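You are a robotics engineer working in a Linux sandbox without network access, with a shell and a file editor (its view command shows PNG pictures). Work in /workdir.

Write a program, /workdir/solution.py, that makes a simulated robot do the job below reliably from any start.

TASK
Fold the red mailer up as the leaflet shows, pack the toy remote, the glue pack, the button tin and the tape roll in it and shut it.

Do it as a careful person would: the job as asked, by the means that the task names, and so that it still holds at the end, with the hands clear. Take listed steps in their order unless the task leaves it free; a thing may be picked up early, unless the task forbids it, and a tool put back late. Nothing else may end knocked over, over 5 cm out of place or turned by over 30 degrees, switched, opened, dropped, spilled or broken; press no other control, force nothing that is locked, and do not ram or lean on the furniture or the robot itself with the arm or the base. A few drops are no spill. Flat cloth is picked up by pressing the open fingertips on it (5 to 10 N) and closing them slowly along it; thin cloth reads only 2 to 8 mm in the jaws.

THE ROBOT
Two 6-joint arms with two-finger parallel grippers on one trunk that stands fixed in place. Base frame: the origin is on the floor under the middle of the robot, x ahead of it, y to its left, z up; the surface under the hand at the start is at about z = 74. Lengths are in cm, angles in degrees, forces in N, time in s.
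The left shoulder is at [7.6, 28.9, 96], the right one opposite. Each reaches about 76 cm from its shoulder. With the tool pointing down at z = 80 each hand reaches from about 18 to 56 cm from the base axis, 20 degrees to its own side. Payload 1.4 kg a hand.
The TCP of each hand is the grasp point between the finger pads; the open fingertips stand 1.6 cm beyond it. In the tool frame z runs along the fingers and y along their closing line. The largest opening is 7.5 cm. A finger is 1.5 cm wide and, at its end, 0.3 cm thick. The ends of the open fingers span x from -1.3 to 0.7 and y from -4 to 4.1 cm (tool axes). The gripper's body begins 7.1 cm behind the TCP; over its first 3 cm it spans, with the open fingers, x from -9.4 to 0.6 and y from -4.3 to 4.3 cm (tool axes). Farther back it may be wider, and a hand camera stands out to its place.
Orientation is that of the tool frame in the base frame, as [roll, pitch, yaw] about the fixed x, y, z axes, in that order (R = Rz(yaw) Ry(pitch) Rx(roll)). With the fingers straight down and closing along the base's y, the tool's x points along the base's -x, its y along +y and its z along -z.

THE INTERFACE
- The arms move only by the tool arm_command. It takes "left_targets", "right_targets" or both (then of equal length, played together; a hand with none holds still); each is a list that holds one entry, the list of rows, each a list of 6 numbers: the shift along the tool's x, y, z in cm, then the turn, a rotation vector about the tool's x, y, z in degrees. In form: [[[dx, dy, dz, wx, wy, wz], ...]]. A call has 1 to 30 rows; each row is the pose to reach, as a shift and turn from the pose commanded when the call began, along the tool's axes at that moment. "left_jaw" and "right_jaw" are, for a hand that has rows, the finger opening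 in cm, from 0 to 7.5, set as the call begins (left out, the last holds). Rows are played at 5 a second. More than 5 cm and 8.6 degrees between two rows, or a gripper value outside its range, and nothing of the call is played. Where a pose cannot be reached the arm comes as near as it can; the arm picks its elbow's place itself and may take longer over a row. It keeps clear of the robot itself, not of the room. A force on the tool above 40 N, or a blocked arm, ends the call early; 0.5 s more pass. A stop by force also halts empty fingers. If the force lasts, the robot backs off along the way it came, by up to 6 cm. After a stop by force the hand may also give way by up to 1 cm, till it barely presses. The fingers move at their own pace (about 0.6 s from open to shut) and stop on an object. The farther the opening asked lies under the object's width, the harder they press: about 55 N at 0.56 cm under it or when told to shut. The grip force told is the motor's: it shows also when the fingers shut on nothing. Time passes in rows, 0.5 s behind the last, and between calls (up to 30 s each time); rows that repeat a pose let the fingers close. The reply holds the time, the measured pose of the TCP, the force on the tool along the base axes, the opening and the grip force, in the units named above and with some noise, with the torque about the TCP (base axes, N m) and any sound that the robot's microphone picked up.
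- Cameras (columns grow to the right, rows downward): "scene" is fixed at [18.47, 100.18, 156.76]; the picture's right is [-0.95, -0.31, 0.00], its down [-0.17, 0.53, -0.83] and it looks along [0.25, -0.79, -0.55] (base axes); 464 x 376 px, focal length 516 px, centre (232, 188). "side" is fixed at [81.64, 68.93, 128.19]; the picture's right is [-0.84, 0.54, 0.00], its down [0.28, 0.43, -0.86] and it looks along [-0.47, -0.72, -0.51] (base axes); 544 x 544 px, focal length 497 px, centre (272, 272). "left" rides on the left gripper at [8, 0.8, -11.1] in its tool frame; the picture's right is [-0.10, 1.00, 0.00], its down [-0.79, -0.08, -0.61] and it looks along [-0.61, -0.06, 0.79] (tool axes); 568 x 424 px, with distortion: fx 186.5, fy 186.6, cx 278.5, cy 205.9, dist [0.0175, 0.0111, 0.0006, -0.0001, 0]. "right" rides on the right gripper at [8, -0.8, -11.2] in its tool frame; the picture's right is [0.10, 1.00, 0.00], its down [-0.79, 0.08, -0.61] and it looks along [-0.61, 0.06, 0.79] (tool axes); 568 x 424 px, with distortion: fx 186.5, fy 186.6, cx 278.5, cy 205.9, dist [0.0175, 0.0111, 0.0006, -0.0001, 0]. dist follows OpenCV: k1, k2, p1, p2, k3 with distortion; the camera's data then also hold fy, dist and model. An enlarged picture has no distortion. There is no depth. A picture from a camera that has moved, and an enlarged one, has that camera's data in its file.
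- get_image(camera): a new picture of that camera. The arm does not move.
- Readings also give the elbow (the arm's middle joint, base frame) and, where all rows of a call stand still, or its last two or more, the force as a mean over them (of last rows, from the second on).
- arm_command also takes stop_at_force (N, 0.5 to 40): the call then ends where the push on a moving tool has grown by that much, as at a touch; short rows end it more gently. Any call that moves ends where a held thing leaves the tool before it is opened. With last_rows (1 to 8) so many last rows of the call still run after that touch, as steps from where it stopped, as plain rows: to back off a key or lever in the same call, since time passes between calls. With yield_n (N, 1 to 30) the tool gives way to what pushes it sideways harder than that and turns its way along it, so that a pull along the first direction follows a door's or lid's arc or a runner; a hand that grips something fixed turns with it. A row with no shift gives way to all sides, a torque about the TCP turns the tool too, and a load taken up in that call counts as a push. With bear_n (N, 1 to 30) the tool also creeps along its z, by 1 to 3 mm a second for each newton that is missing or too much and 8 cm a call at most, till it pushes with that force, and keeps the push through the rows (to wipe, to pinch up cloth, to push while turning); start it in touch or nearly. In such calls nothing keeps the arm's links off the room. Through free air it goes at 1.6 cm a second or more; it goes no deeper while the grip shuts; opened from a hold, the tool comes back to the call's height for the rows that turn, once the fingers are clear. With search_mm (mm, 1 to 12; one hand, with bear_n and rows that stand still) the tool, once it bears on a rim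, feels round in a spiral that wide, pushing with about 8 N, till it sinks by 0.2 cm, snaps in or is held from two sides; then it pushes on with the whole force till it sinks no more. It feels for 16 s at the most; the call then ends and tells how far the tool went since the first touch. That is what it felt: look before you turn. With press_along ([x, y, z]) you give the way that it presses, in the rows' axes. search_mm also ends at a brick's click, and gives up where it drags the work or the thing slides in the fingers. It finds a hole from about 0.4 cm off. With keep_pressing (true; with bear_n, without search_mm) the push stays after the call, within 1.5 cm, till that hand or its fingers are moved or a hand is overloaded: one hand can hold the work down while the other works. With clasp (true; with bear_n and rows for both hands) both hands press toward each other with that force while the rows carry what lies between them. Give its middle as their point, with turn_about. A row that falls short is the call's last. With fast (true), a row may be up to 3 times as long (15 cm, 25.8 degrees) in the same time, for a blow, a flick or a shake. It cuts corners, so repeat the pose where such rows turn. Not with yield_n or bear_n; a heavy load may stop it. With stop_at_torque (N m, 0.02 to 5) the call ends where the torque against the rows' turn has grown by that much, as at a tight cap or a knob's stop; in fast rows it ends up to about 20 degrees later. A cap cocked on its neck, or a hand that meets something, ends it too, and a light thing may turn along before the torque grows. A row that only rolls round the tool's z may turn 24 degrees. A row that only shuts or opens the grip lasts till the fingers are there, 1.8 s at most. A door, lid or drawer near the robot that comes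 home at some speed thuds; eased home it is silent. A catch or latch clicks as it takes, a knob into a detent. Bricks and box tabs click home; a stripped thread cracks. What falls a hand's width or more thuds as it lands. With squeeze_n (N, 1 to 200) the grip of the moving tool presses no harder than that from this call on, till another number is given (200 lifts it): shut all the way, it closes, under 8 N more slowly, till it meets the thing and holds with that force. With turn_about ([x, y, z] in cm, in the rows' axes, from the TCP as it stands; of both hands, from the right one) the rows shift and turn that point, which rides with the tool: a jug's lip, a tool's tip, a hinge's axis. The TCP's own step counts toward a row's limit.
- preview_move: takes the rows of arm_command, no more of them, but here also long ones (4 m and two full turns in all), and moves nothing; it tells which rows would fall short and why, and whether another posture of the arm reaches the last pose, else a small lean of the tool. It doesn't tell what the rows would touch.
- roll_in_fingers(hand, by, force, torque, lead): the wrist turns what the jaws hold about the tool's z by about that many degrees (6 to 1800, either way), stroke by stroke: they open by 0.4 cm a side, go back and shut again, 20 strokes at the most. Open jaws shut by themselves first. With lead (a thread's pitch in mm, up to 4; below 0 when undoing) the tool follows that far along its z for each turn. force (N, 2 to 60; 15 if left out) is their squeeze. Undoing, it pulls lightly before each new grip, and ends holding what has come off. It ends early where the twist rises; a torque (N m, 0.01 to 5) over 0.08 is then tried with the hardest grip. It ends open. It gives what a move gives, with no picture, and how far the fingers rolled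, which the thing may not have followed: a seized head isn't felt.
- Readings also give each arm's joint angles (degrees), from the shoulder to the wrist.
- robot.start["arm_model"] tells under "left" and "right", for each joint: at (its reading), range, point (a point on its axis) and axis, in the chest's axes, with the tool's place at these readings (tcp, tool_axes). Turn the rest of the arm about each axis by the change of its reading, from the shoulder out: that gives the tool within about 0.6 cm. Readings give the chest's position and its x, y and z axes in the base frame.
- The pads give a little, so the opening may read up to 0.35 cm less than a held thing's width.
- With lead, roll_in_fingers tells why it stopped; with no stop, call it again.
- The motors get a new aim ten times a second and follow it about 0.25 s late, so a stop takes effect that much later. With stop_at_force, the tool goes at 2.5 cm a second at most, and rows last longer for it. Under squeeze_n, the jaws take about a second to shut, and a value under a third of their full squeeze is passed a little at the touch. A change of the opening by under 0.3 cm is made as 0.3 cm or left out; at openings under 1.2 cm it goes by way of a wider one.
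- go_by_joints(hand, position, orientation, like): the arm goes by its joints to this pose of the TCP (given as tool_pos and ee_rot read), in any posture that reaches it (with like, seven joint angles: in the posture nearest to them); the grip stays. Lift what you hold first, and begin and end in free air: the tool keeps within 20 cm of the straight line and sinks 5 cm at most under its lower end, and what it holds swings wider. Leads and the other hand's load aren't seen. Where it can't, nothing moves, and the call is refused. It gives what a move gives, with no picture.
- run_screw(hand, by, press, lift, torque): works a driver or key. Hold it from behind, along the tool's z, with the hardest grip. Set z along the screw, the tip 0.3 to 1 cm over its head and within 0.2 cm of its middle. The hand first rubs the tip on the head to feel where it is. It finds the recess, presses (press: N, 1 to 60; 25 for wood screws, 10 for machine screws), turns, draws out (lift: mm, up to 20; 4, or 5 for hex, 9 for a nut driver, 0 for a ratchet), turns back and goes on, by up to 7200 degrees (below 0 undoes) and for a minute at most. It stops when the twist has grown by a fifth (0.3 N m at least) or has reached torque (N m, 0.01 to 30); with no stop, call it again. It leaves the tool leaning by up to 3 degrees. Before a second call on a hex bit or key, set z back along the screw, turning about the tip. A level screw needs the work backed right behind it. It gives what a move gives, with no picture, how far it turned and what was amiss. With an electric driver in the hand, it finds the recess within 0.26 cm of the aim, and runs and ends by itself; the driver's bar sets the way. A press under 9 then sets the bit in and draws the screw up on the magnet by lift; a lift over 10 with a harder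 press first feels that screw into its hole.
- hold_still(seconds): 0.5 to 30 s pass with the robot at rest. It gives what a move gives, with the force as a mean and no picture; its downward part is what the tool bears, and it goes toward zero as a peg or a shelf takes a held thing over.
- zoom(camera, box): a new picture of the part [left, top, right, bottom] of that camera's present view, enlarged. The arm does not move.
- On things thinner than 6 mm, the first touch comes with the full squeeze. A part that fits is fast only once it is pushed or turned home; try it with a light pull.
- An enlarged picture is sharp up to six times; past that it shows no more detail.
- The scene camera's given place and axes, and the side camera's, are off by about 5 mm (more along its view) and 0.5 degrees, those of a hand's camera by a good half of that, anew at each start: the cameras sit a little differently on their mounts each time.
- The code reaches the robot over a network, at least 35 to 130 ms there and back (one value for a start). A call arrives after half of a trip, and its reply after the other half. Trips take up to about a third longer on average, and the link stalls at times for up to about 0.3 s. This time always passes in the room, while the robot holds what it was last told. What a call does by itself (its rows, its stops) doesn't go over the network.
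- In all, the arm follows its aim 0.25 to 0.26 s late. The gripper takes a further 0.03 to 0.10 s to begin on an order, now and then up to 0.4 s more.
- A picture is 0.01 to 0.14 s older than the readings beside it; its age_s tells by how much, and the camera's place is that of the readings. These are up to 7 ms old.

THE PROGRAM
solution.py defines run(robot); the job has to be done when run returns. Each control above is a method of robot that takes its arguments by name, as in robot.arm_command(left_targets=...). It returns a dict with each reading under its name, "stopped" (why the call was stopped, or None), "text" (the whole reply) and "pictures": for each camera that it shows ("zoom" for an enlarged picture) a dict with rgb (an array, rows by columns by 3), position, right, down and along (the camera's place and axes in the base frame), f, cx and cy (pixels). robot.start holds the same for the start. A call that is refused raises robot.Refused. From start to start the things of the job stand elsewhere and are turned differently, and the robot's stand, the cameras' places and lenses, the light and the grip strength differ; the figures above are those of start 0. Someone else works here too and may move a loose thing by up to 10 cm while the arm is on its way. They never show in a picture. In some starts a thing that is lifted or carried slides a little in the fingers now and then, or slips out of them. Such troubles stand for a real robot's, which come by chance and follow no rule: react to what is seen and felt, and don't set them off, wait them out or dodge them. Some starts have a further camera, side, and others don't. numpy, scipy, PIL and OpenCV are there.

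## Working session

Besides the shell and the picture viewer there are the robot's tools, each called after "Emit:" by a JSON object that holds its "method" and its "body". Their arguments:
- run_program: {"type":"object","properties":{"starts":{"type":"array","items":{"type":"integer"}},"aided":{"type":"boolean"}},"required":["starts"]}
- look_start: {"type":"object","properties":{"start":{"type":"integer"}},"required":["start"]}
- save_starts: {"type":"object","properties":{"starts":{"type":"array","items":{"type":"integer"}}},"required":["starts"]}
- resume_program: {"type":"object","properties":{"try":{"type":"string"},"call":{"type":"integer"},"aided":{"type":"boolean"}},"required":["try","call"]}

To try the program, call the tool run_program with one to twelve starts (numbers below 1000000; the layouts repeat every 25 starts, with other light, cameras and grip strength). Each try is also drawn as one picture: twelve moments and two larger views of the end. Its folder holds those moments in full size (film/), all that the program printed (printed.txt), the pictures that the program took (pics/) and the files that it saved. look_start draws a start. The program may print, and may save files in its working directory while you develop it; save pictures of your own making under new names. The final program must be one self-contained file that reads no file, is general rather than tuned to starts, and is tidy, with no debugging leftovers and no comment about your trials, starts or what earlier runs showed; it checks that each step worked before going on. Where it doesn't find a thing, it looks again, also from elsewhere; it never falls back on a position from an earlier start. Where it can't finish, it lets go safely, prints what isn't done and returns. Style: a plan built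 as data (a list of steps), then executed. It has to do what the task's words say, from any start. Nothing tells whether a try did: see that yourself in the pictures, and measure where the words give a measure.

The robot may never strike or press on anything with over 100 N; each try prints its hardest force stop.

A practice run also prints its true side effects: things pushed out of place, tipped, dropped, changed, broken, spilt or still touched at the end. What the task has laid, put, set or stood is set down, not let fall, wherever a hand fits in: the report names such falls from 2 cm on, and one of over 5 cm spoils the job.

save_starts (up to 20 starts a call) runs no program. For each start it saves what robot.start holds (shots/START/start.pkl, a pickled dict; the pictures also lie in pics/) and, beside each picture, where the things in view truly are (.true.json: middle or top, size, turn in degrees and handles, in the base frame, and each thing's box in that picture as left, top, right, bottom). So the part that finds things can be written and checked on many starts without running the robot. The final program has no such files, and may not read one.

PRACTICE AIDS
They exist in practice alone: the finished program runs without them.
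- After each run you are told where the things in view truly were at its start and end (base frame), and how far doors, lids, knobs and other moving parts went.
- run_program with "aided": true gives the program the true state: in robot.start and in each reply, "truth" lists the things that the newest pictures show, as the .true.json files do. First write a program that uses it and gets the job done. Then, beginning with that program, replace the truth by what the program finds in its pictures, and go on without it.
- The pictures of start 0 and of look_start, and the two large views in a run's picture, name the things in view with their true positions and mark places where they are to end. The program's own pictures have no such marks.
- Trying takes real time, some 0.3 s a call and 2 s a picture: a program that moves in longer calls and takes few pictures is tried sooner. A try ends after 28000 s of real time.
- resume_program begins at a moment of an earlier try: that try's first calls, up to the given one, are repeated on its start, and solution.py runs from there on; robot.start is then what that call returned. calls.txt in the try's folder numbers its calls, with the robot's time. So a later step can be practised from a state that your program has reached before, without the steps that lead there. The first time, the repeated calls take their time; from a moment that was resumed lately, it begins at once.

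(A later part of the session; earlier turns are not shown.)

```bash
cd /workdir; for r in 067 068 069; do echo == $r; tail -14 runs/${r}_start9/printed.txt | cut -c1-190; ls runs/${r}_start9 | tr '\n' ' '; done; grep -n "def cage" -A42 runs/069_start9/solution.py | cut -c1-200
```

```text
== 067
  [323 off] front=89 back=91 lid=40 tuck=61 LO=90 LT=82 LI=98 LW=102 RT=81 RW=100 (33.5, 0.6, 74.2, -71.0, 0)
   r tip [ 3.17 -6.27  9.52] goal [ 3.34 -6.47  9.26] P [ 0.5 -1.4  0.6] w 5.83 lag [ 0.5 -1.1  0.8  1.3  0.9  0.6] F [-1.   3.2 -4.4]
  [325 shut] front=89 back=91 lid=40 tuck=61 LO=90 LT=82 LI=98 LW=102 RT=81 RW=100 (33.3, 0.6, 74.1, -71.0, 0)
   r tip [ 3.23 -6.31  9.6 ] goal [ 3.34 -6.47  9.26] P [ 0.1 -0.3  0. ] w 5.83 lag [ 0.4 -0.8  0.6  1.1  0.6  0.5] F [-1.3  2.7 -3.5]
   l tip [-6.49 -1.81  5.74] goal [-6.   -2.1   6.35] P [-0.8 -0.7 -1.6] w 0.0 lag [ 0.3  1.9  1.   1.   1.7 -0.2] F [-0.7  0.7  6.2]
  [328 p5] front=89 back=83 lid=84 tuck=12 LBE=89 LO=90 LT=82 LI=97 LW=102 RW=101 (34.7, -0.2, 80.3, -58.0, 55)
   r tip [ 2.53  0.98 11.92] goal [ 3.  -4.   6.3] P [ -5.9   0.7 -13. ] w 0.9 lag [ 0.6  6.4  3.8  6.9 -3.2  7.9] F [ 5.3 -3.3 22. ]
  [330 p15] front=89 back=83 lid=85 tuck=12 LBE=90 LO=90 LT=82 LI=97 LW=102 RW=103 (34.7, -0.1, 80.3, -58.0, 55)
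   r tip [ 2.53  0.8  11.49] goal [ 3.  -4.   6.3] P [ -7.2   4.7 -26.8] w 0.86 lag [ 0.2  8.5  5.3 13.  -0.2  8.7] F [ 5.1 -5.4 28.1]
  [334 free] front=90 back=89 lid=66 tuck=-3 LT=82 LW=102 RO=90 RT=81 RI=98 RW=100 (32.8, 2.1, 80.7, -71.0, 44)
   r tip [ 2.88 -1.54 13.82] goal [ 3. -4. 12.] P [ 0.2 -3.6  0.9] w 0.22 lag [ 0.3 -0.3  0.   3.6 -3.2  2.5] F [ 0.6  1.7 -0.4]
== mark shut call 335
  [338 end] front=90 back=89 lid=29 tuck=2 LW=102 RBE=90 RO=90 RT=81 RI=98 RW=100 (40.0, -12.0, 84.9, -165.0, 42)
  [339 end] front=90 back=89 lid=29 tuck=2 LT=82 LW=102 RO=90 RT=81 RI=98 RW=100 (40.0, -12.0, 84.9, -165.0, 42)
calls.txt film film.png pics printed.txt s314_caged.png s316_squeezed.png s318_carried.png s321_both.png s323_off.png s325_shut.png s328_p5.png s330_p15.png s334_free.png s338_end.png s339_end.png solution.py state_shut.pkl == 068
   r tip [ 1.26 -3.4   7.09] goal [ 1.05 -3.02  7.55] P [ 0.3 -0.3 -0.9] w 0.0 lag [ 0.4  1.4  0.7  0.4  0.6 -0.2] F [0.1 0.1 3.7]
  [321 p5] front=90 back=91 lid=89 tuck=91 LFE=90 LW=102 RO=90 RT=81 RI=98 RW=100 (41.9, 3.6, 74.1, -78.0, 0)
   r tip [ 1.22 -5.    5.89] goal [ 1.  -4.3  6.3] P [-0.9  2.8 -6.9] w 0.0 lag [-0.5  2.7  0.9  3.  -1.2  0.4] F [-0.3 -2.7 10.1]
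  [323 p12] front=90 back=91 lid=89 tuck=91 LFE=90 LW=102 RO=90 RT=81 RI=98 RW=100 (41.9, 3.6, 74.1, -78.0, 0)
   r tip [ 1.1  -4.87  6.05] goal [ 1.  -4.3  6.3] P [ -1.2   3.3 -14.8] w 0.0 lag [-0.5  4.5  2.3 11.2 -3.   2.2] F [-0.6 -2.4 14.5]
  [325 p22] front=90 back=91 lid=89 tuck=91 LFE=90 LW=102 RO=90 RT=81 RI=98 RW=100 (41.9, 3.6, 74.1, -78.0, 0)
   r tip [ 1.2  -4.87  5.77] goal [ 1.  -4.3  6.3] P [ -0.1   1.  -22.4] w 0.0 lag [-0.5  6.9  4.5 21.2 -5.3  4.9] F [ 0.2 -3.9 22.9]
== mark pressed call 326
  [328 up1] front=90 back=90 lid=89 tuck=91 LFE=90 LW=102 RO=90 RT=81 RI=98 RW=100 (42.0, 3.6, 74.1, -78.0, 0)
   r tip [ 1.02 -4.37  7.03] goal [ 1.  -4.3  7. ] P [-0.1  0.2  0.5] w 0.0 lag [-0.3 -1.1 -0.8  0.1  0.7 -0.5] F [-1.1 -0.1 -4.2]
  [330 up2] front=90 back=90 lid=89 tuck=91 LT=82 LW=102 RO=90 RT=81 RI=98 RW=100 (42.0, 3.6, 74.1, -78.0, 0)
   r tip [ 0.89 -4.25  9.11] goal [ 1.  -4.3  9. ] P [ 0.   0.1 -0. ] w 0.0 lag [-0.3 -1.2 -0.8  0.9  0.7 -0.2] F [ 0.7 -0.8 -2.9]
  [333 free] front=90 back=90 lid=89 tuck=91 LT=82 LW=102 RO=90 RT=81 RI=98 RW=100 (42.0, 3.6, 74.1, -78.0, 0)
   r tip [ 0.93 -4.18 14.12] goal [ 1.  -4.3 14. ] P [ 0.2 -0.4  0.7] w 0.0 lag [-0.3 -1.2 -0.7  0.5  0.5 -0.2] F [-0.4 -0.4 -3.5]
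calls.txt film film.png pics printed.txt s314_caged.png s316_squeezed.png s319_carried.png s321_p5.png s323_p12.png s325_p22.png s328_up1.png s330_up2.png s333_free.png solution.py state_pressed.pkl == 069
  [333 carried] front=90 lid=77 tuck=115 LFE=90 LO=90 LT=82 LI=98 LW=102 RT=81 RW=100 (39.9, 2.5, 74.1, -81.0, 0)
   r tip [ 0.98 -3.12  6.75] goal [ 1.06 -2.83  7.01] P [ 0.5  0.1 -1.7] w 2.23 lag [ 0.3  1.5  0.6  1.2  0.8 -0. ] F [-0.1 -0.3  4.3]
   l tip [-5.99 -1.45  8.95] goal [-6.   -1.46  9.01] P [-0.7 -0.2  1. ] w 0.0 lag [ 0.3  1.2  0.4 -0.5  0.6  0.7] F [-0.7  1.7  2.2]
   lid 79.41593734358726
  [335 off] front=89 back=91 lid=86 tuck=93 LFE=90 LO=90 LT=82 LI=98 LW=101 RT=81 (40.6, 2.6, 74.1, -80.0, 0)
   r tip [ 3.42 -6.71 10.54] goal [ 3.5  -6.81 10.66] P [ 0.2 -0.9  1.2] w 2.74 lag [ 0.4 -1.5  1.1  0.6  0.5  0.4] F [-2.9  4.3 -3. ]
   l tip [-6.76 -2.21  6.32] goal [-6.   -2.02  7.13] P [ 0.7 -0.3 -2.4] w 0.0 lag [ 0.6  1.5  0.8 -0.2  1.6  0.4] F [-1.5  0.8  5.1]
  [337 shut] front=89 back=91 lid=91 tuck=88 LFE=90 LO=90 LT=82 LI=98 LW=101 RT=81 (40.6, 2.6, 74.1, -80.0, 0)
   r tip [ 7.84 -7.98 14.35] goal [ 8. -8. 14.] P [-1.   1.5 -2. ] w 2.74 lag [-0.6 -0.5 -0.9  0.7 -0.9 -1. ] F [-1.  -0.4 -3. ]
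   l tip [-6.68 -2.09  5.53] goal [-6.   -2.1   6.35] P [-0.3 -0.4 -9.1] w 0.0 lag [ 0.4  3.1  1.8  3.1  6.8 -1.3] F [-1.6  0.6 11.1]
  [340 free] LFE=90 LO=90 LT=82 LI=97 LW=101 RO=90 RT=81 RI=98 RW=100 (40.6, 2.6, 74.1, -80.0, 0)
   r tip [24.13 -2.01 14.05] goal [24. -2. 14.] P [-0.4  0.3 -1.2] w 2.74 lag [-0.1  0.9 -0.8  0.3 -0.7  0.8] F [-1.5 -5.2 -1.2]
== mark shut call 341
  [343 end] LFE=90 LO=90 LT=82 LI=97 LW=101 RO=90 RT=81 RI=98 RW=100 (40.6, 2.6, 74.1, -80.0, 0)
calls.txt film film.png pics printed.txt s314_caged.png s323_crept.png s326_free.png s330_caged.png s333_carried.png s335_off.png s337_shut.png s340_free.png s343_end.png solution.py state_shut.pkl 614:def cage(G, side, l0, e0):
615-    a = G.arms[side]; see = seer(G, side, (0, 0, 8), 26); C = lambda *x, **k: CORNER(G, side, *x, u=1.5, t=24, **k)[0]; G.shape = None
616-    k = np.interp(l0, (-10, 45), (0, 1)); lid = l0 + np.array([0, 4, 13, 23, 31]) * (1 - k) + np.array([0, 3, 4, 3, 2]) * k; p = np.array([22, 18, 12, 8, 5]) * (1 - k) + 31 * k
617-    G.move({side: [C(l0, e0, 5.3, p[0], up=4), C(l0, e0, 5.3, p[0], up=1.2)]}, {side: 5.3}, squeeze_n=200)
618-    G.move({side: [C(l0, e0, 5.3, p[0]), C(lid[1], 86, 5.3, p[1], fz=1.5), C(lid[2], 98, 5.3, p[2], fz=2.5), C(lid[3], 102, 5.3, p[3], fz=2, rt=4.5), CAGE(G, side, lid[4], 108, p[4], 0.8, 2, w=5.3
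619-    return CAGE(G, side, lid[4] + 1, 112, p[4] - 2, 0.6, 1.5, w=5)[0]
620-def lid_at(G, side):
621-    a = G.arms[side]; _, v, z = at(inv(G.M) @ a.now(), (0, -a.sign * a.width / 2, 1.6)); return math.degrees(math.atan2(5.4 - v, z - 5.95)) + 1
622-def close_lid(G, side, l0=-10, e0=68, f=12, end=71, abort=False):
623-    o = OTHER[side]; a = G.arms[side]; see = seer(G, side, (0, 0, 8), 26); L = lambda *x, **k: PRESS(G, o, *x, **k)
624-    G.move({o: [H(G, o, (16, -2, 18), 0, 30, 5), H(G, o, (10, -1, 14), 0, 38, 5)]}, {o: 0})
625-    G.move({side: [cage(G, side, l0, e0)]}, {side: 0}, hold=3, squeeze_n=f); G.where(side); need(2.4 < a.width < 5.2, 'no wedge')
626-    T = a.now(); l0 = lid_at(G, side); print('   lid', l0)
627-    W = lambda l, fz=0, out=0: (G.M @ about(np.array([0, 5.4, 5.95]), X, l - l0) @ inv(G.M) @ T @ pose([0, 0, -out]), np.r_[0, 0, -fz, 0, 0, 0])
628-    ls = np.linspace(l0, end, 4)[1:]
629-    G.move({side: [W(l, 2) for l in ls], o: [L(ls[0], out=3, u=9), L(ls[1], out=2, u=7), L(end - 2, out=0 + 3 * abort)]}, step=2.5, turn=7.5); see('carried'); G.where(o); print('   lid', lid_at(G,
630-    if abort:
631-        G.move({side: [W(l) for l in np.linspace(end, 30, 4)], o: [L(30, out=3, u=9), H(G, o, (10, -1, 14), 0, 38, 5)]}); G.move({side: [W(30, 0, 1), W(30, 0, 7)]}, {side: 6}, squeeze_n=200); G.wa
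632-    G.move({side: [W(end + 1, 0, x) for x in (0.3, 1, 2.5, 6)], o: [L(end + d, 4) for d in (2, 5, 9, 13)]}, {side: a.width + 0.5}, step=0.8, squeeze_n=200); see('off'); G.where(o)
633-    G.move({o: [L(90, 5), L(90, 12)], side: [H(G, side, (8, -8, 14), 90, 30, 30)]}, step=1.5, hold=2); see('shut'); G.where(o)
634-    G.move({o: [L(90), L(90, out=5), park(G, o)], side: [park(G, side)]}); G.wait(3); see('free')
635-ITEMS = {'toy remote': ('left', (14, 4, 1.8), (0, 2.55)), 'tape roll': ('left', (4.1, 4.1, 1.9), (5.95, -1.95)), 'glue pack': ('right', (5.8, 2.6, 2), (0, -1.9)), 'button tin': ('right', (3.9, 3.9
636-def body_room(T):
637-    P = at(T, [(10, 1.9, -13.4), (10, -1.9, -13.4), (10, 1.9, -10.6), (10, -1.9, -10.6), (-4.4, 0, -19.7)])
638-    return min(np.maximum(P[:, 0] - 16.8, P[:, 2] - 86.3).min(), (np.hypot(P[:, 0] - 6, abs(P[:, 1]) - 30) - 5.5).min())
639-def choose_grip(G, name, c, yaw):
640-    side, size, _ = ITEMS[name]; a = G.arms[side]; rad = math.degrees(math.atan2(c[1] + 30 * a.sign, c[0] - 6)); out = []
641-    ways = [(rad + d, False) for d in range(-60, 61, 15)] if size[0] == size[1] else [(yaw + d, d % 180 == 0) for d in range(0, 360, 180 if size[0] > 7 else 90)]
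642-    for az, across in ways:
643-        for lean in range(0 if size[0] > 7 else 21, 50, 3):
644-            for roll in (0, -7, 7, -14, 14):
645-                T = grip_pose(c, az, lean, roll, c[2] - size[2] / 2 + 0.75)
646-                if all(a.inverse(U)[1] > 5 and body_room(U) > 1 for U in (T, T @ pose([0, 0, -5]), pose([0, 0, 3]) @ T)): out.append((lean + 3 * abs(roll) + abs(wrap(az - rad)) / 10 + 8 * across, 
647-    return min(out)[1:]
648-def pack(G, name):
649-    side, size, target = ITEMS[name]; a = G.arms[side]; a.contact = TIP; x = G.things[name]; c = np.array(x['centre'])
650-    az, lean, roll, across = choose_grip(G, name, c, x['yaw']); print('   grip', name, az, lean, roll, across)
651-    long, w = (size[0], size[1]) if across else (size[1], size[0]); T = grip_pose(c, az, lean, roll, c[2] - size[2] / 2 + 0.75)
652-    U = T @ pose([0, 0, -5]); G.move({side: [pose([0, 0, 5]) @ U, U]}, {side: min(7.5, w + 2.5)}); G.move({side: [T]}, step=1.2, hold=1)
653-    G.move({side: [T]}, {side: 0}, hold=5, squeeze_n=10); G.where(side); need(a.width > w - 0.7, 'no item'); held = a.width
654-    Ri = rot(Y, lean).T @ np.diag([-1., 1, -1]); Ri = grip_pose(c, 0, lean)[:3, :3].T
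655-    foot = TIP + Ri @ (0, 0, -0.75); rim = foot + np.array([(i * long / 2, j * w / 2, 0) for i in (-1, 1) for j in (-1, 1)]) @ Ri.T * (0.8 if size[0] == size[1] else 1)
656-    way = (90, lean, 22 if size[0] > 7 else 0) if across else (0, -8 if target[0] else 0, 21); u, v = target
```

```bash
cd /workdir; ls; ls src dev; wc -l src/*.py; cat src/a_geo.py src/b_box.py
```

```text
dev
dev_old_069
pics
runs
shots
solution.py
src
src_old_069
start0
tools
dev:
base.py
calfit.py
calmodel.py
dbg.py
dry.py
exp.py
exp_r.py
fric.py
grid.py
lg.sh
lib0.py
mk.sh
model.py
old
plan.py
q.py
rect.py
rs.sh
state_front32.pkl
sub.py
t1.py
t2.py
t3.py
t4.py
t5.py
top.py
top2.py

src:
a_geo.py
b_box.py
c_arm.py
d_eye.py
e_job.py
f_fold.py
h_pack.py
i_shut.py
y_plan.py
  104 src/a_geo.py
   48 src/b_box.py
  227 src/c_arm.py
  190 src/d_eye.py
  197 src/e_job.py
  368 src/f_fold.py
   73 src/h_pack.py
  110 src/i_shut.py
   31 src/y_plan.py
 1348 total
import cmath
import math
import re

import cv2
import numpy as np
from scipy.optimize import least_squares
from scipy.spatial.transform import Rotation

TABLE = 74.0
SIDES = ('left', 'right')
X, Y, Z = np.eye(3)


# ---------------------------------------------------------------- geometry

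def unit(v):
    v = np.asarray(v, float)
    return v / math.sqrt(v @ v)


def sin(degrees):
    return math.sin(math.radians(degrees))


def cos(degrees):
    return math.cos(math.radians(degrees))


def wrap(degrees, period=360):
    return (degrees + period / 2) % period - period / 2


def rot(axis, degrees):
    return cv2.Rodrigues(unit(axis) * math.radians(degrees))[0]


def rotvec(R):
    return np.degrees(Rotation.from_matrix(R).as_rotvec())


def pose(p, R=None):
    T = np.eye(4)
    T[:3, 3] = p
    if R is not None:
        T[:3, :3] = R
    return T


def about(point, axis, degrees):
    """The turn about a line."""
    R = rot(axis, degrees)
    return pose(point - R @ point, R)


def nudge(x):
    """The pose of a shift and a rotation vector in degrees."""
    return pose(x[:3], cv2.Rodrigues(np.radians(np.asarray(x[3:6], float)))[0])


def inv(T):
    return pose(-T[:3, :3].T @ T[:3, 3], T[:3, :3].T)


def at(T, p):
    return np.asarray(p, float) @ T[:3, :3].T + T[:3, 3]


def aim(z, x):
    """The orientation with this z axis and its x axis nearest to x."""
    z = unit(z)
    x = unit(np.asarray(x, float) - z * np.dot(z, x))
    return np.column_stack([x, np.cross(z, x), z])


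def blend(A, B, s):
    turn = np.radians(rotvec(A[:3, :3].T @ B[:3, :3]))
    return pose(A[:3, 3] + s * (B[:3, 3] - A[:3, 3]), A[:3, :3] @ cv2.Rodrigues(s * turn)[0])


def gap(A, B):
    """Distance and angle between two poses."""
    cosine = (np.trace(A[:3, :3].T @ B[:3, :3]) - 1) / 2
    return np.linalg.norm(A[:3, 3] - B[:3, 3]), math.degrees(math.acos(min(1, max(-1, cosine))))


def near(A, B, distance, angle):
    return all(np.less(gap(A, B), (distance, angle)))


def squared(columns):
    """The rotation matrix nearest to three rounded axes."""
    u, _, v = np.linalg.svd(np.column_stack(columns))
    return u @ v


def on_table(x, y, yaw):
    return pose([x, y, TABLE], rot(Z, yaw))


def heading(T):
    return math.degrees(math.atan2(T[1, 0], T[0, 0]))


# ---------------------------------------------------------------- the mailer
# Mailer frame: the origin lies under the middle of the floor, x points to the right side wall, y to the lid.

CARD = 0.3
# name: (parent, a point of the crease, the crease's axis, outline of the right half or of the right-hand flap)
MIDDLE_PANELS = {
    'floor': (None, None, None, [(10.8, -5.4), (10.8, 5.4)]),
    'front': ('floor', (0, -5.4), -X, [(0, -10.1), (0.55, -10.25), (0.92, -10.6), (1.06, -11.15), (10.5, -11.15), (10.5, -5.4)]),
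    'back': ('floor', (0, 5.4), X, [(10.5, 5.4), (10.5, 11.2)]),
    'lid': ('back', (0, 11.2), X, [(9.68, 11.2), (9.68, 21.67)]),
    'tuck': ('lid', (0, 21.67), X, [(9.2, 21.67), (9.2, 24.7), (8.95, 25.7), (8.2, 26.48), (7.2, 26.75)]),
}
FLAPS = {
    'front ear': ('front', (10.5, 0), -Y, [(10.5, -5.55), (10.5, -11), (12.9, -10.8), (15.35, -9.4), (15.35, -5.95), (15.05, -5.55)]),
    'back ear': ('back', (10.5, 0), -Y, [(10.5, 11), (10.5, 5.55), (15.05, 5.55), (15.35, 5.95), (15.35, 9.4), (12.9, 10.8)]),
    'outer': ('floor', (10.8, 0), -Y, [(10.8, 5.5), (10.8, -5.5), (16.63, -5.5), (16.63, 5.5)]),
    'top': ('outer', (16.63, 0), -Y, [(16.63, 5.13), (16.63, -5.13), (17.3, -5.1), (17.3, 5.1)]),
    'inner': ('top', (17.3, 0), -Y, [(17.3, 5.1), (17.3, -5.1), (22.7, -4.8), (22.7, 4.8)]),
    'wing': ('lid', (9.65, 0), -Y, [(9.68, 20.85), (9.68, 11.35), (10.6, 11.5), (11.6, 12.1), (12.6, 13.05), (13.6, 14.35),
                                   (14.5, 15.8), (14.5, 19.2)]),
}


def build_panels():
    """All panels as name: (parent, crease point, crease axis, anticlockwise outline), parents first."""
    panels = {}
    for name, (parent, point, axis, half) in MIDDLE_PANELS.items():
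        outline = half + [(-u, v) for u, v in half[::-1] if u]
        panels[name] = (parent, point and np.array([*point, CARD / 2]), axis, np.array(outline, float))
    for side, s in (('left', -1), ('right', 1)):
        for name, (parent, point, axis, outline) in FLAPS.items():
            parent = parent if parent in MIDDLE_PANELS else f'{side} {parent}'
            panels[f'{side} {name}'] = (parent, np.array([s * point[0], 0, CARD / 2]), s * axis, np.array(outline)[::s] * (s, 1))
    return panels


PANELS = build_panels()


def panel_poses(place, angles):
    """For each panel the pose that carries it from the flat blank to where it is folded to."""
    poses = {}
    for name, (parent, point, axis, _) in PANELS.items():
        angle = angles.get(name, 0)
        poses[name] = place if parent is None else poses[parent] @ about(point, axis, angle) if angle else poses[parent]
    return poses
```

```bash
cd /workdir; cat src/c_arm.py src/d_eye.py
```

```text
# ---------------------------------------------------------------- the arms

JOINTS = [0, 1, 3, 4, 5, 6]
PLAY = np.array([0.39, 0.36, 0.25, 0.55, 0.6, 0.65])          # degrees that friction holds a free joint back by
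DRAG = np.array([0.1, 0.11, 0.12, 0.3, 1.0, 0.7])             # and more for each N m that its motor gives
SAG = np.array([0, -0.015, -0.035, -0.1, -0.25, 0])           # degrees it trails by for each N m of the arm's weight
LEAD = np.array([0, 0, 0, 0.45, 0.45, 0.45])                  # rows by which a joint follows later than the shoulder
GIVE = np.degrees(1 / np.array([80, 80, 80, 10, 10, 10.]))     # degrees a joint gives for each N m
FLEX = 0.1 * GIVE                                             # the give that the readings do not show
TIP = np.array([0, 0, 1.6])                                   # between the fingertips, tool frame
FREE = np.zeros(6)                                            # a push: force (N) and moment about TIP (N cm), base axes
USUAL_ERRORS = np.r_[np.zeros(6), 0, 0.09, 0, 0.7, 1.2, 0, np.zeros(12)]


class Failed(Exception):
    """A step did not work."""


def need(condition, complaint):
    if not condition:
        raise Failed(complaint)


def read_pose(reply, side):
    return pose(reply[side + '_tool_pos'], Rotation.from_euler('xyz', reply[side + '_ee_rot'], degrees=True).as_matrix())


def camera_pose(picture):
    return pose(picture['position'], squared([picture['right'], picture['down'], picture['along']]))


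class Linkage:
    """Forward and inverse kinematics of one arm, from the model that the robot gives."""

    def __init__(self, start, side):
        model, chest = start['arm_model'][side], np.array(start['chest position'])
        self.q0 = np.array(model['at'])[JOINTS]
        self.range = np.array(model['range'])[JOINTS]
        self.point = np.array(model['point'])[JOINTS] + chest
        self.axis = np.array([unit(model['axis'][i]) for i in JOINTS])
        self.tool = pose(np.array(model['tcp']) + chest, squared(model['tool_axes']))
        wrist = self.point[5] + self.axis[5] * (self.axis[5] @ (self.point[4] - self.point[5]))
        self.wrist = at(inv(self.tool), wrist)
        self.roll = self.tool[:3, :3].T @ self.axis[5]
        self.normal = self.axis[1] * np.sign(self.axis[1] @ np.cross(Z, self.point[1] - self.point[0]))
        out = np.cross(self.normal, Z)
        self.azimuth = math.atan2(out[1], out[0])
        plane = [complex((p - self.point[0]) @ out, p[2]) for p in (*self.point[1:4], wrist)]
        self.shoulder, self.links = plane[0], np.diff(plane)
        self.hand = cmath.phase(complex(self.axis[5] @ out, self.axis[5][2]))
        self.swing = math.acos(self.axis[5] @ self.normal)
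        self.signs = np.sign([self.axis[0][2], *(self.axis[1:4] @ self.normal), -np.cross(self.axis[4], self.axis[5]) @ self.normal])

    def forward(self, q):
        """The tool's pose, and a point and the direction of each joint's axis."""
        R, shift, points, axes = np.eye(3), np.zeros(3), [], []
        for axis, point, angle in zip(self.axis, self.point, np.radians(q - self.q0)):
            points.append(R @ point + shift)
            axes.append(R @ axis)
            R = R @ cv2.Rodrigues(axis * angle)[0]
            shift = points[-1] - R @ point
        return pose(shift, R) @ self.tool, np.array(points), np.array(axes)

    def inverse(self, T):
        """Joint angles for a pose, and the margin (degrees) to the nearest limit, below zero if out of reach."""
        wrist, roll = at(T, self.wrist) - self.point[0] * (1, 1, 0), T[:3, :3] @ self.roll
        azimuth = math.atan2(wrist[1], wrist[0])
        c, s = math.cos(azimuth), math.sin(azimuth)
        pitch = self.hand - cmath.phase(complex(roll[0] * c + roll[1] * s, roll[2]))
        upper, fore, last = self.links
        span = complex(wrist[0] * c + wrist[1] * s, wrist[2]) - last * cmath.exp(-1j * pitch) - self.shoulder
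        cosine = (abs(span) ** 2 - abs(upper) ** 2 - abs(fore) ** 2) / (2 * abs(upper) * abs(fore))
        elbow = cmath.phase(fore / upper) + math.acos(min(0.985, max(-1, cosine)))
        lift = cmath.phase((upper + fore * cmath.exp(-1j * elbow)) / span)
        swing = math.acos(min(1, max(-1, roll[1] * c - roll[0] * s))) - self.swing
        turns = np.array([azimuth - self.azimuth, lift, elbow, pitch - lift - elbow, swing])
        R = cv2.Rodrigues(Z * turns[0])[0] @ cv2.Rodrigues(self.normal * pitch)[0]
        R = R @ cv2.Rodrigues(self.axis[4] * self.signs[4] * swing)[0]
        rest = R.T @ T[:3, :3] @ self.tool[:3, :3].T
        spin = math.atan2(np.array([rest[2, 1] - rest[1, 2], rest[0, 2] - rest[2, 0], rest[1, 0] - rest[0, 1]]) @ self.axis[5],
                          np.trace(rest) - 1)
        q = wrap(self.q0 + np.degrees(np.append(turns * self.signs, spin)))
        return q, min(np.min(q - self.range[:, 0]), np.min(self.range[:, 1] - q), 100 * (0.985 - cosine))


def joint_torques(points, axes, where, force):
    """Torque (N m) on each joint from a force at a place."""
    arm = where - points
    return (axes[:, 0] * (arm[:, 1] * force[2] - arm[:, 2] * force[1]) + axes[:, 1] * (arm[:, 2] * force[0] - arm[:, 0] * force[2])
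            + axes[:, 2] * (arm[:, 0] * force[1] - arm[:, 1] * force[0])) / 100


def weight_torques(T, points, axes):
    """Torque on each joint from the arm's own weight."""
    masses = (((points[1] + points[2]) / 2, 1.2, 1), ((points[2] + points[3]) / 2, 0.9, 2), (points[4], 0.8, 3),
              (at(T, [-4.4, 0, -9]), 0.7, 5))
    return sum(joint_torques(points, axes, centre, -9.8 * mass * Z) * (np.arange(6) <= last) for centre, mass, last in masses)


class Arm(Linkage):
    """One arm: its readings, what it was last told, and how its true pose departs from the readings."""

    def __init__(self, start, side):
        super().__init__(start, side)
        self.side, self.sign = side, 1 if side == 'right' else -1
        self.errors = USUAL_ERRORS                            # joint offsets, joint flex, camera mount, arm mount
        self.read_in(start)
        self.mount = inv(self.read) @ camera_pose(start['pictures'][side])
        self.heading, self.play, self.told = np.zeros(6), 2 * PLAY, self.read
        self.goal, self.push, self.planned = self.now(), FREE, self.q

    def read_in(self, reply):
        self.q = np.array(reply[self.side + '_joint angles'])[JOINTS]
        self.read = read_pose(reply, self.side)
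        self.width = reply[self.side + '_gripper_width']

    def true_pose(self, q, errors, load=0):
        """Where the tool is at these joint readings, under a load given as joint torques."""
        bent = q + errors[:6] + errors[6:12] * weight_torques(*self.forward(q)) + FLEX * load
        middle = pose([42, 0, TABLE])
        return middle @ nudge(errors[18:]) @ inv(middle) @ self.forward(bent)[0]

    def load(self):
        """Torque on each joint from what the tool touches, as far as it exceeds the joint's friction."""
        lag = self.inverse(self.read)[0] - self.inverse(self.told)[0]
        return (lag - np.clip(lag, -self.play, self.play)) / GIVE

    def now(self):
        return self.true_pose(self.q, self.errors, self.load()) @ inv(self.forward(self.q)[0]) @ self.read

    def solve(self, goal, push=FREE):
        """Joint readings at which the tool is truly at goal while it pushes, the torques of that push, and the margin."""
        q, margin = self.inverse(goal)
        for _ in range(2):
            T, points, axes = self.forward(q)
            torques = joint_torques(points, axes, at(T, TIP), push[:3]) + axes @ push[3:] / 100
            q, margin = self.inverse(T @ inv(self.true_pose(q, self.errors, -torques)) @ goal)
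        return q, torques, margin

    def orders(self, aims):
        """The poses to tell for a run of aims, with the slow wrist joints led ahead."""
        aimed, q = np.array(aims).transpose(1, 0, 2)
        aimed = aimed + LEAD * np.diff(q, axis=0, append=q[-1:])
        return [self.forward(row)[0] for row in np.clip(aimed, self.range[:, 0] + 2.5, self.range[:, 1] - 2.5)]


class Rig:
    """Moves the arms to true poses, making up for friction, sag and the give of the joints."""

    def __init__(self, robot):
        self.robot = robot
        self.arms = {side: Arm(robot.start, side) for side in SIDES}
        self.clicks, self.in_step = 0, True

    def call(self, name, **arguments):
        reply = getattr(self.robot, name)(**arguments)
        if 'left_tool_pos' in reply:
            for arm in self.arms.values():
                arm.read_in(reply)
        self.clicks += reply['text'].count('click')
        return reply

    def wait(self, seconds):
        self.call('hold_still', seconds=seconds)

    def move(self, paths, jaws=None, step=3.0, turn=7.0, hold=0, **options):
        """Plays paths {side: [pose or (pose, push)]} together and eases into their ends."""
        legs = {}
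        for side, path in paths.items():
            arm, path = self.arms[side], path if isinstance(path, list) else [path]
            legs[side] = [(arm.goal, arm.push)] + [p if isinstance(p, tuple) else (p, FREE) for p in path]
            if not arm.push.any():
                arm.planned = arm.q
        count = max(map(len, legs.values()))
        legs = {side: path + path[-1:] * (count - len(path)) for side, path in legs.items()}
        rows = {side: [] for side in paths}
        for i in range(count - 1):
            sizes = np.array([(*gap(path[i][0], path[i + 1][0]), np.linalg.norm((path[i][1] - path[i + 1][1])[:3]))
                              for path in legs.values()])
            parts = max(1, math.ceil((sizes / (step, turn, 5)).max() - 1e-6))
            shares = list(np.arange(1, parts + 1) / parts)
            if i == count - 2 and (sizes[:, :2] / parts > (0.7, 2.5)).any():
                shares[-1:] = 1 - 0.4 / parts, 1 - 0.1 / parts, 1
            for side, path in legs.items():
                (A, a), (B, b) = path[i:i + 2]
                rows[side] += [self.row(self.arms[side], blend(A, B, s), a + s * (b - a)) for s in shares]
        for side, width in (jaws or {}).items():
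            options[side + '_jaw'] = float(width)
        self.play({side: self.arms[side].orders(aims + aims[-1:] * hold) for side, aims in rows.items()}, options)

    def row(self, arm, goal, push):
        """The joint readings to aim at so that the arm comes to goal and pushes there, and those it will then have."""
        q, torques, arm.margin = arm.solve(goal, push)
        arm.heading = np.clip(arm.heading + (q - arm.planned) / 0.15, -1, 1)
        weight = weight_torques(*arm.forward(q))
        arm.goal, arm.push, arm.planned, arm.play = goal, push, q, PLAY + DRAG * abs(torques - weight)
        return q + GIVE * torques + arm.play * arm.heading + SAG * weight, q

    def play(self, poses, options):
        rows = {side: [self.arms[side].told] for side in poses}
        for targets in zip(*poses.values()):
            sizes = [gap(done[-1], target) for done, target in zip(rows.values(), targets)]
            parts = max(1, math.ceil((np.array(sizes) / (4.8, 8.4)).max()))
            for done, target in zip(rows.values(), targets):
                done += [blend(done[-1], target, s) for s in np.arange(1, parts + 1) / parts]
        count = len(next(iter(rows.values())))
        for first in range(1, count, 30):
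            arguments = dict(options)
            for side, path in rows.items():
                arm = self.arms[side]
                shifts = [inv(arm.told) @ T for T in path[first:first + 30]]
                arguments[side + '_targets'] = [[[*D[:3, 3].tolist(), *rotvec(D[:3, :3]).tolist()] for D in shifts]]
                arm.told = path[first:first + 30][-1]
            reply = self.call('arm_command', **arguments)
            short = 'out of reach' in reply['text']
            if reply['stopped'] and 'left the tool' in reply['text'] and not short:
                row = min(first + int(re.search(r'row (\d+)', reply['text'])[1]) - 1, count - 1)
                rest = {side: rows[side][row:] if side in rows else [arm.told] * (count - row) for side, arm in self.arms.items()}
                for arm in self.arms.values():
                    arm.told = arm.read
                return self.play(rest, options)
            if reply['stopped'] or short:
                for arm in map(self.arms.get, SIDES if reply['stopped'] else rows):
                    arm.told = arm.read
                    arm.goal, arm.push, arm.planned = arm.now(), FREE, arm.q
                self.in_step = bool(reply['stopped'])
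                raise Failed('an arm was stopped on its way')

# ---------------------------------------------------------------- seeing the mailer

def trace_rim(step=0.6):
    """Points along the outlines of all panels, the panel of each, and whether it lies clear of the corners."""
    points, owners, straight = [], [], []
    for owner, (_, _, _, outline) in enumerate(PANELS.values()):
        for a, b in zip(outline, np.roll(outline, -1, 0)):
            count = max(1, round(np.linalg.norm(b - a) / step))
            points += [a + (b - a) * i / count for i in range(count)]
            owners += [owner] * count
            straight += [i > 0 for i in range(count)]
    return np.array(points), np.array(owners), np.array(straight)


RIM, OWNER, STRAIGHT = trace_rim()
PANEL_STARTS = np.flatnonzero(np.diff(OWNER)) + 1


def rim_points(place, angles, eye):
    """The outline points of a mailer, on those faces of its panels that are turned to the eye."""
    T = np.array(list(panel_poses(place, angles).values()))[OWNER]
    lift = CARD * (((eye - T[:, :3, 3]) * T[:, :3, 2]).sum(1) > 0)
    return T[:, :3, 3] + T[:, :3, 0] * RIM[:, :1] + T[:, :3, 1] * RIM[:, 1:] + T[:, :3, 2] * lift[:, None]


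def sample(image, pixels, outside=0):
    """Values of an image at an array of pixel positions with two or three axes."""
    grid = np.clip(pixels - 0.5, -9, 9999).astype(np.float32).reshape(len(pixels), -1, 2)
    values = cv2.remap(image, grid[..., 0], grid[..., 1], cv2.INTER_LINEAR, borderValue=outside)
    return values.reshape(pixels.shape[:-1] + image.shape[2:])


class View:
    """A picture freed of its distortion, the place of its camera, and where it shows red card."""

    def __init__(self, camera, picture, place):
        self.camera, self.place, rgb = camera, place, picture['rgb']
        self.focal, self.centre = np.array([picture['f'], picture.get('fy', picture['f'])]), np.array([picture['cx'], picture['cy']])
        if np.any(picture.get('dist', 0)):
            lens = np.eye(3)
            lens[[0, 1], [0, 1]], lens[:2, 2] = self.focal, self.centre - 0.5
            rgb = cv2.undistort(rgb, lens, np.asarray(picture['dist'], float))
        self.colour = cv2.GaussianBlur(rgb.astype(np.float32), (0, 0), 0.7)
        red, green, blue = self.colour.transpose(2, 0, 1)
        self.redness = red - 2 * green + blue
        self.card = np.clip((np.minimum(self.redness, 1.3 * (red - blue)) / (red + 15) - 0.17) / 0.2, 0, 1)
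        brightest = self.colour.max(2)
        bright = brightest / np.percentile(brightest, 80) + (brightest - self.colour.min(2)) / (brightest + 15)
        self.clear = np.clip((bright - 0.62) / 0.2, 0, 1).astype(np.float32) * (1 - self.card)   # neither card nor the dark robot
        self.evidence = cv2.resize(self.card - self.clear, None, fx=0.5, fy=0.5, interpolation=cv2.INTER_AREA)

    def project(self, points, place=None):
        """Pixel positions of points, and the size (cm) of a pixel there."""
        seen = at(inv(self.place if place is None else place), points)
        depth = np.maximum(seen[..., 2], 1)
        return self.centre + self.focal * seen[..., :2] / depth[..., None], depth / self.focal[0]

    def on_plane(self, pixels, height):
        """The points of a level plane that these pixels show."""
        rays = np.insert((np.asarray(pixels) - self.centre) / self.focal, 2, 1, -1) @ self.place[:3, :3].T
        return self.place[:3, 3] + rays * (height - self.place[2, 3]) / np.minimum(rays[..., 2:], -0.02)

    def silhouette(self, pixels, scale=1):
        mask = np.zeros((self.card if scale == 1 else self.evidence).shape, np.uint8)
        for outline in np.split(np.round((pixels * scale - 0.5) * 8).astype(np.int32), PANEL_STARTS):
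            cv2.fillPoly(mask, [outline], 1, shift=3)
        return mask

    def overlap(self, points, place=None):
        """The area (cm2) of red card that a mailer would cover in the picture, less that of other things."""
        pixels, sizes = self.project(points, place)
        return cv2.sumElems(self.evidence * self.silhouette(pixels, 0.5))[0] * 4 * self.project(points.mean(0))[1] ** 2

    def edges(self, points, place, reach):
        """The outline points on the silhouette that have an edge of card within reach (cm); also how many could have one."""
        pixels, sizes = self.project(points, place)
        along = np.roll(pixels, -1, 0) - np.roll(pixels, 1, 0)
        along[PANEL_STARTS - 1], along[-1] = (pixels - np.roll(pixels, 1, 0))[PANEL_STARTS - 1], pixels[-1] - pixels[-2]
        normals = along[:, ::-1] * (1, -1) / (np.linalg.norm(along, axis=1)[:, None] + 1e-9)
        mask = self.silhouette(pixels).astype(np.float32)
        outward = sample(mask, pixels - 3 * normals, np.nan) - sample(mask, pixels + 3 * normals, np.nan)
        index = np.flatnonzero(STRAIGHT & (abs(outward) > 0.9) & (sizes * self.focal[0] > 4))
        if not len(index):
            return index, np.zeros((0, 2)), np.zeros((0, 2)), index
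        pixels, normals = pixels[index], normals[index] * np.sign(outward[index, None])
        span = math.ceil(np.clip(reach / np.median(sizes[index]), 2, 25))
        offsets = np.arange(-span - 3, span + 3.1, 0.5)
        line = pixels[:, None] + offsets[:, None] * normals[:, None]
        redness, card, clear = (sample(image, line) for image in (self.redness, self.card, self.clear))
        fall = redness[:, 4:-8] - redness[:, 8:-4]
        score = fall * (card[:, :-12] > 0.6) * (clear[:, 12:] > 0.5) * np.exp(-0.5 * (offsets[6:-6] / span) ** 2)
        rows, best = np.arange(len(index)), np.clip(score.argmax(1), 1, score.shape[1] - 2)
        before, peak, after = (fall[rows, best + k] for k in (-1, 0, 1))
        offset = offsets[best + 6] + 0.25 * np.clip((before - after) / np.minimum(before - 2 * peak + after, -1e-3), -2, 2)
        found = score[rows, best] > 6
        unhidden = np.minimum(*(card + clear)[:, [2 * span, 2 * span + 12]].T) > 0.5
        return index[found], (pixels + offset[:, None] * normals)[found], normals[found], index[found | unhidden]

    def misfit(self, points, place, match):
        """How far (cm) the outline lies from the edges that were found for it."""
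        index, targets, normals, _ = match
        pixels, sizes = self.project(points[index], place)
        return ((pixels - targets) * normals).sum(1) * sizes


def climb(score, x, steps, rounds=4):
    """Pattern search for the highest score, halving the steps in each round."""
    x, best = np.array(x, float), score(x)
    for moves in np.diag(steps) / 2.0 ** np.arange(rounds)[:, None, None]:
        for _ in range(12):
            before = best
            for move in moves[moves.any(1)]:
                for trial in (x + move, x - move):
                    value = score(trial)
                    if value > best:
                        x, best = trial, value
                        break
            if best == before:
                break
    return x, best


def settle(views, scene, x, spread, reaches=(0.9, 0.5, 0.3)):
    """Fits x to the edges in the views; scene(x) gives for each view the outline points and the camera's place.

    Returns x, the edges' information about it, and the share of the unhidden outline that lies on an edge."""
    guess = np.array(x, float)
    for reach in reaches:
        matches = [view.edges(*seen, reach) for view, seen in zip(views, scene(x))]

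        def misfits(x):
            return np.concatenate([view.misfit(*seen, match) for view, seen, match in zip(views, scene(x), matches)])

        fit = least_squares(lambda x: np.append(np.arcsinh(misfits(x) / (0.25 * reach)) / 2, (x - guess) / spread), x, max_nfev=6)
        x = fit.x
    slopes = fit.jac[:-len(x)]
    return x, slopes.T @ slopes, (abs(misfits(x)) < 0.25).sum() / (sum(len(match[3]) for match in matches) + 10)


def shifted(place, x):
    return place @ pose([x[0], x[1], 0], rot(Z, x[2]))


def fit_mailer(views, place, angles, loose=(), unknown=(), rough=0.5):
    """Finds the mailer near a place, with the angles of its loose panels, of which the unknown ones may be far off.

    Also tells how well the outline agrees with the pictures."""
    free = [*unknown, *(name for name in loose if name not in unknown)]

    def shape(x):
        return shifted(place, x), {**angles, **{name: angles.get(name, 0) + turn for name, turn in zip(free, x[3:])}}

    def scene(x):
        return [(rim_points(*shape(x), view.place[:3, 3]), None) for view in views]

    def score(x):
        points = rim_points(*shape(x), at(place, (0, 0, 99)))
        return sum(view.overlap(points) for view in views) - 0.05 * abs(x[3:]).sum()

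    steps = [rough, rough, 3 * rough] + [16 * (name in unknown) for name in free]
    x, _ = climb(score, np.zeros(len(steps)), steps, 3 if rough < 1 else 5)
    x, _, agreement = settle(views, scene, x, np.array([1, 1, 3] + [4] * len(free)))
    return *shape(x), agreement


def find_blank(views):
    """The rough place of the flat blank, wherever it lies on the table."""
    cell = 0.8
    xs, ys = np.arange(-15, 105, cell), np.arange(-75, 75, cell)
    ground = np.stack([*np.meshgrid(xs, ys, indexing='ij'), np.full((len(xs), len(ys)), TABLE + CARD)], -1)
    plan = sum(sample(view.card - view.clear, view.project(ground)[0]) for view in views)
    half, best = 40, (-np.inf,)
    for yaw in range(0, 360, 4):
        stencil = np.zeros((2 * half + 1, 2 * half + 1), np.float32)
        for outline in np.split(RIM @ rot(Z, yaw)[:2, :2].T, PANEL_STARTS):
            cv2.fillPoly(stencil, [np.round(outline[:, ::-1] / cell + half).astype(np.int32)], 1)
        scores = cv2.matchTemplate(plan, stencil, cv2.TM_CCORR)
        i, j = np.unravel_index(scores.argmax(), scores.shape)
        best = max(best, (scores[i, j], xs[i + half], ys[j + half], yaw))
    return on_table(*best[1:])


def sight(view, blank):
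    """The place of a camera as seen from the flat blank, the matrix that weighs departures from it, and the agreement."""
    points = rim_points(blank, {}, view.place[:3, 3])
    x, _ = climb(lambda x: view.overlap(points, view.place @ nudge(x)), np.zeros(6), [0, 0, 2, *[500 / view.focal[0]] * 2, 3])
    x, information, agreement = settle([view], lambda x: [(points, view.place @ nudge(x))], x, np.array([2, 2, 2, 3, 3, 3]), (1.4, 0.9, 0.5, 0.3))
    doubt = np.linalg.inv(information + 1e-6 * np.eye(6)) + np.diag([0.05, 0.05, 0.05, 0.15, 0.15, 0.15]) ** 2
    return inv(blank) @ view.place @ nudge(x), np.linalg.inv(np.linalg.cholesky(doubt)), agreement
```

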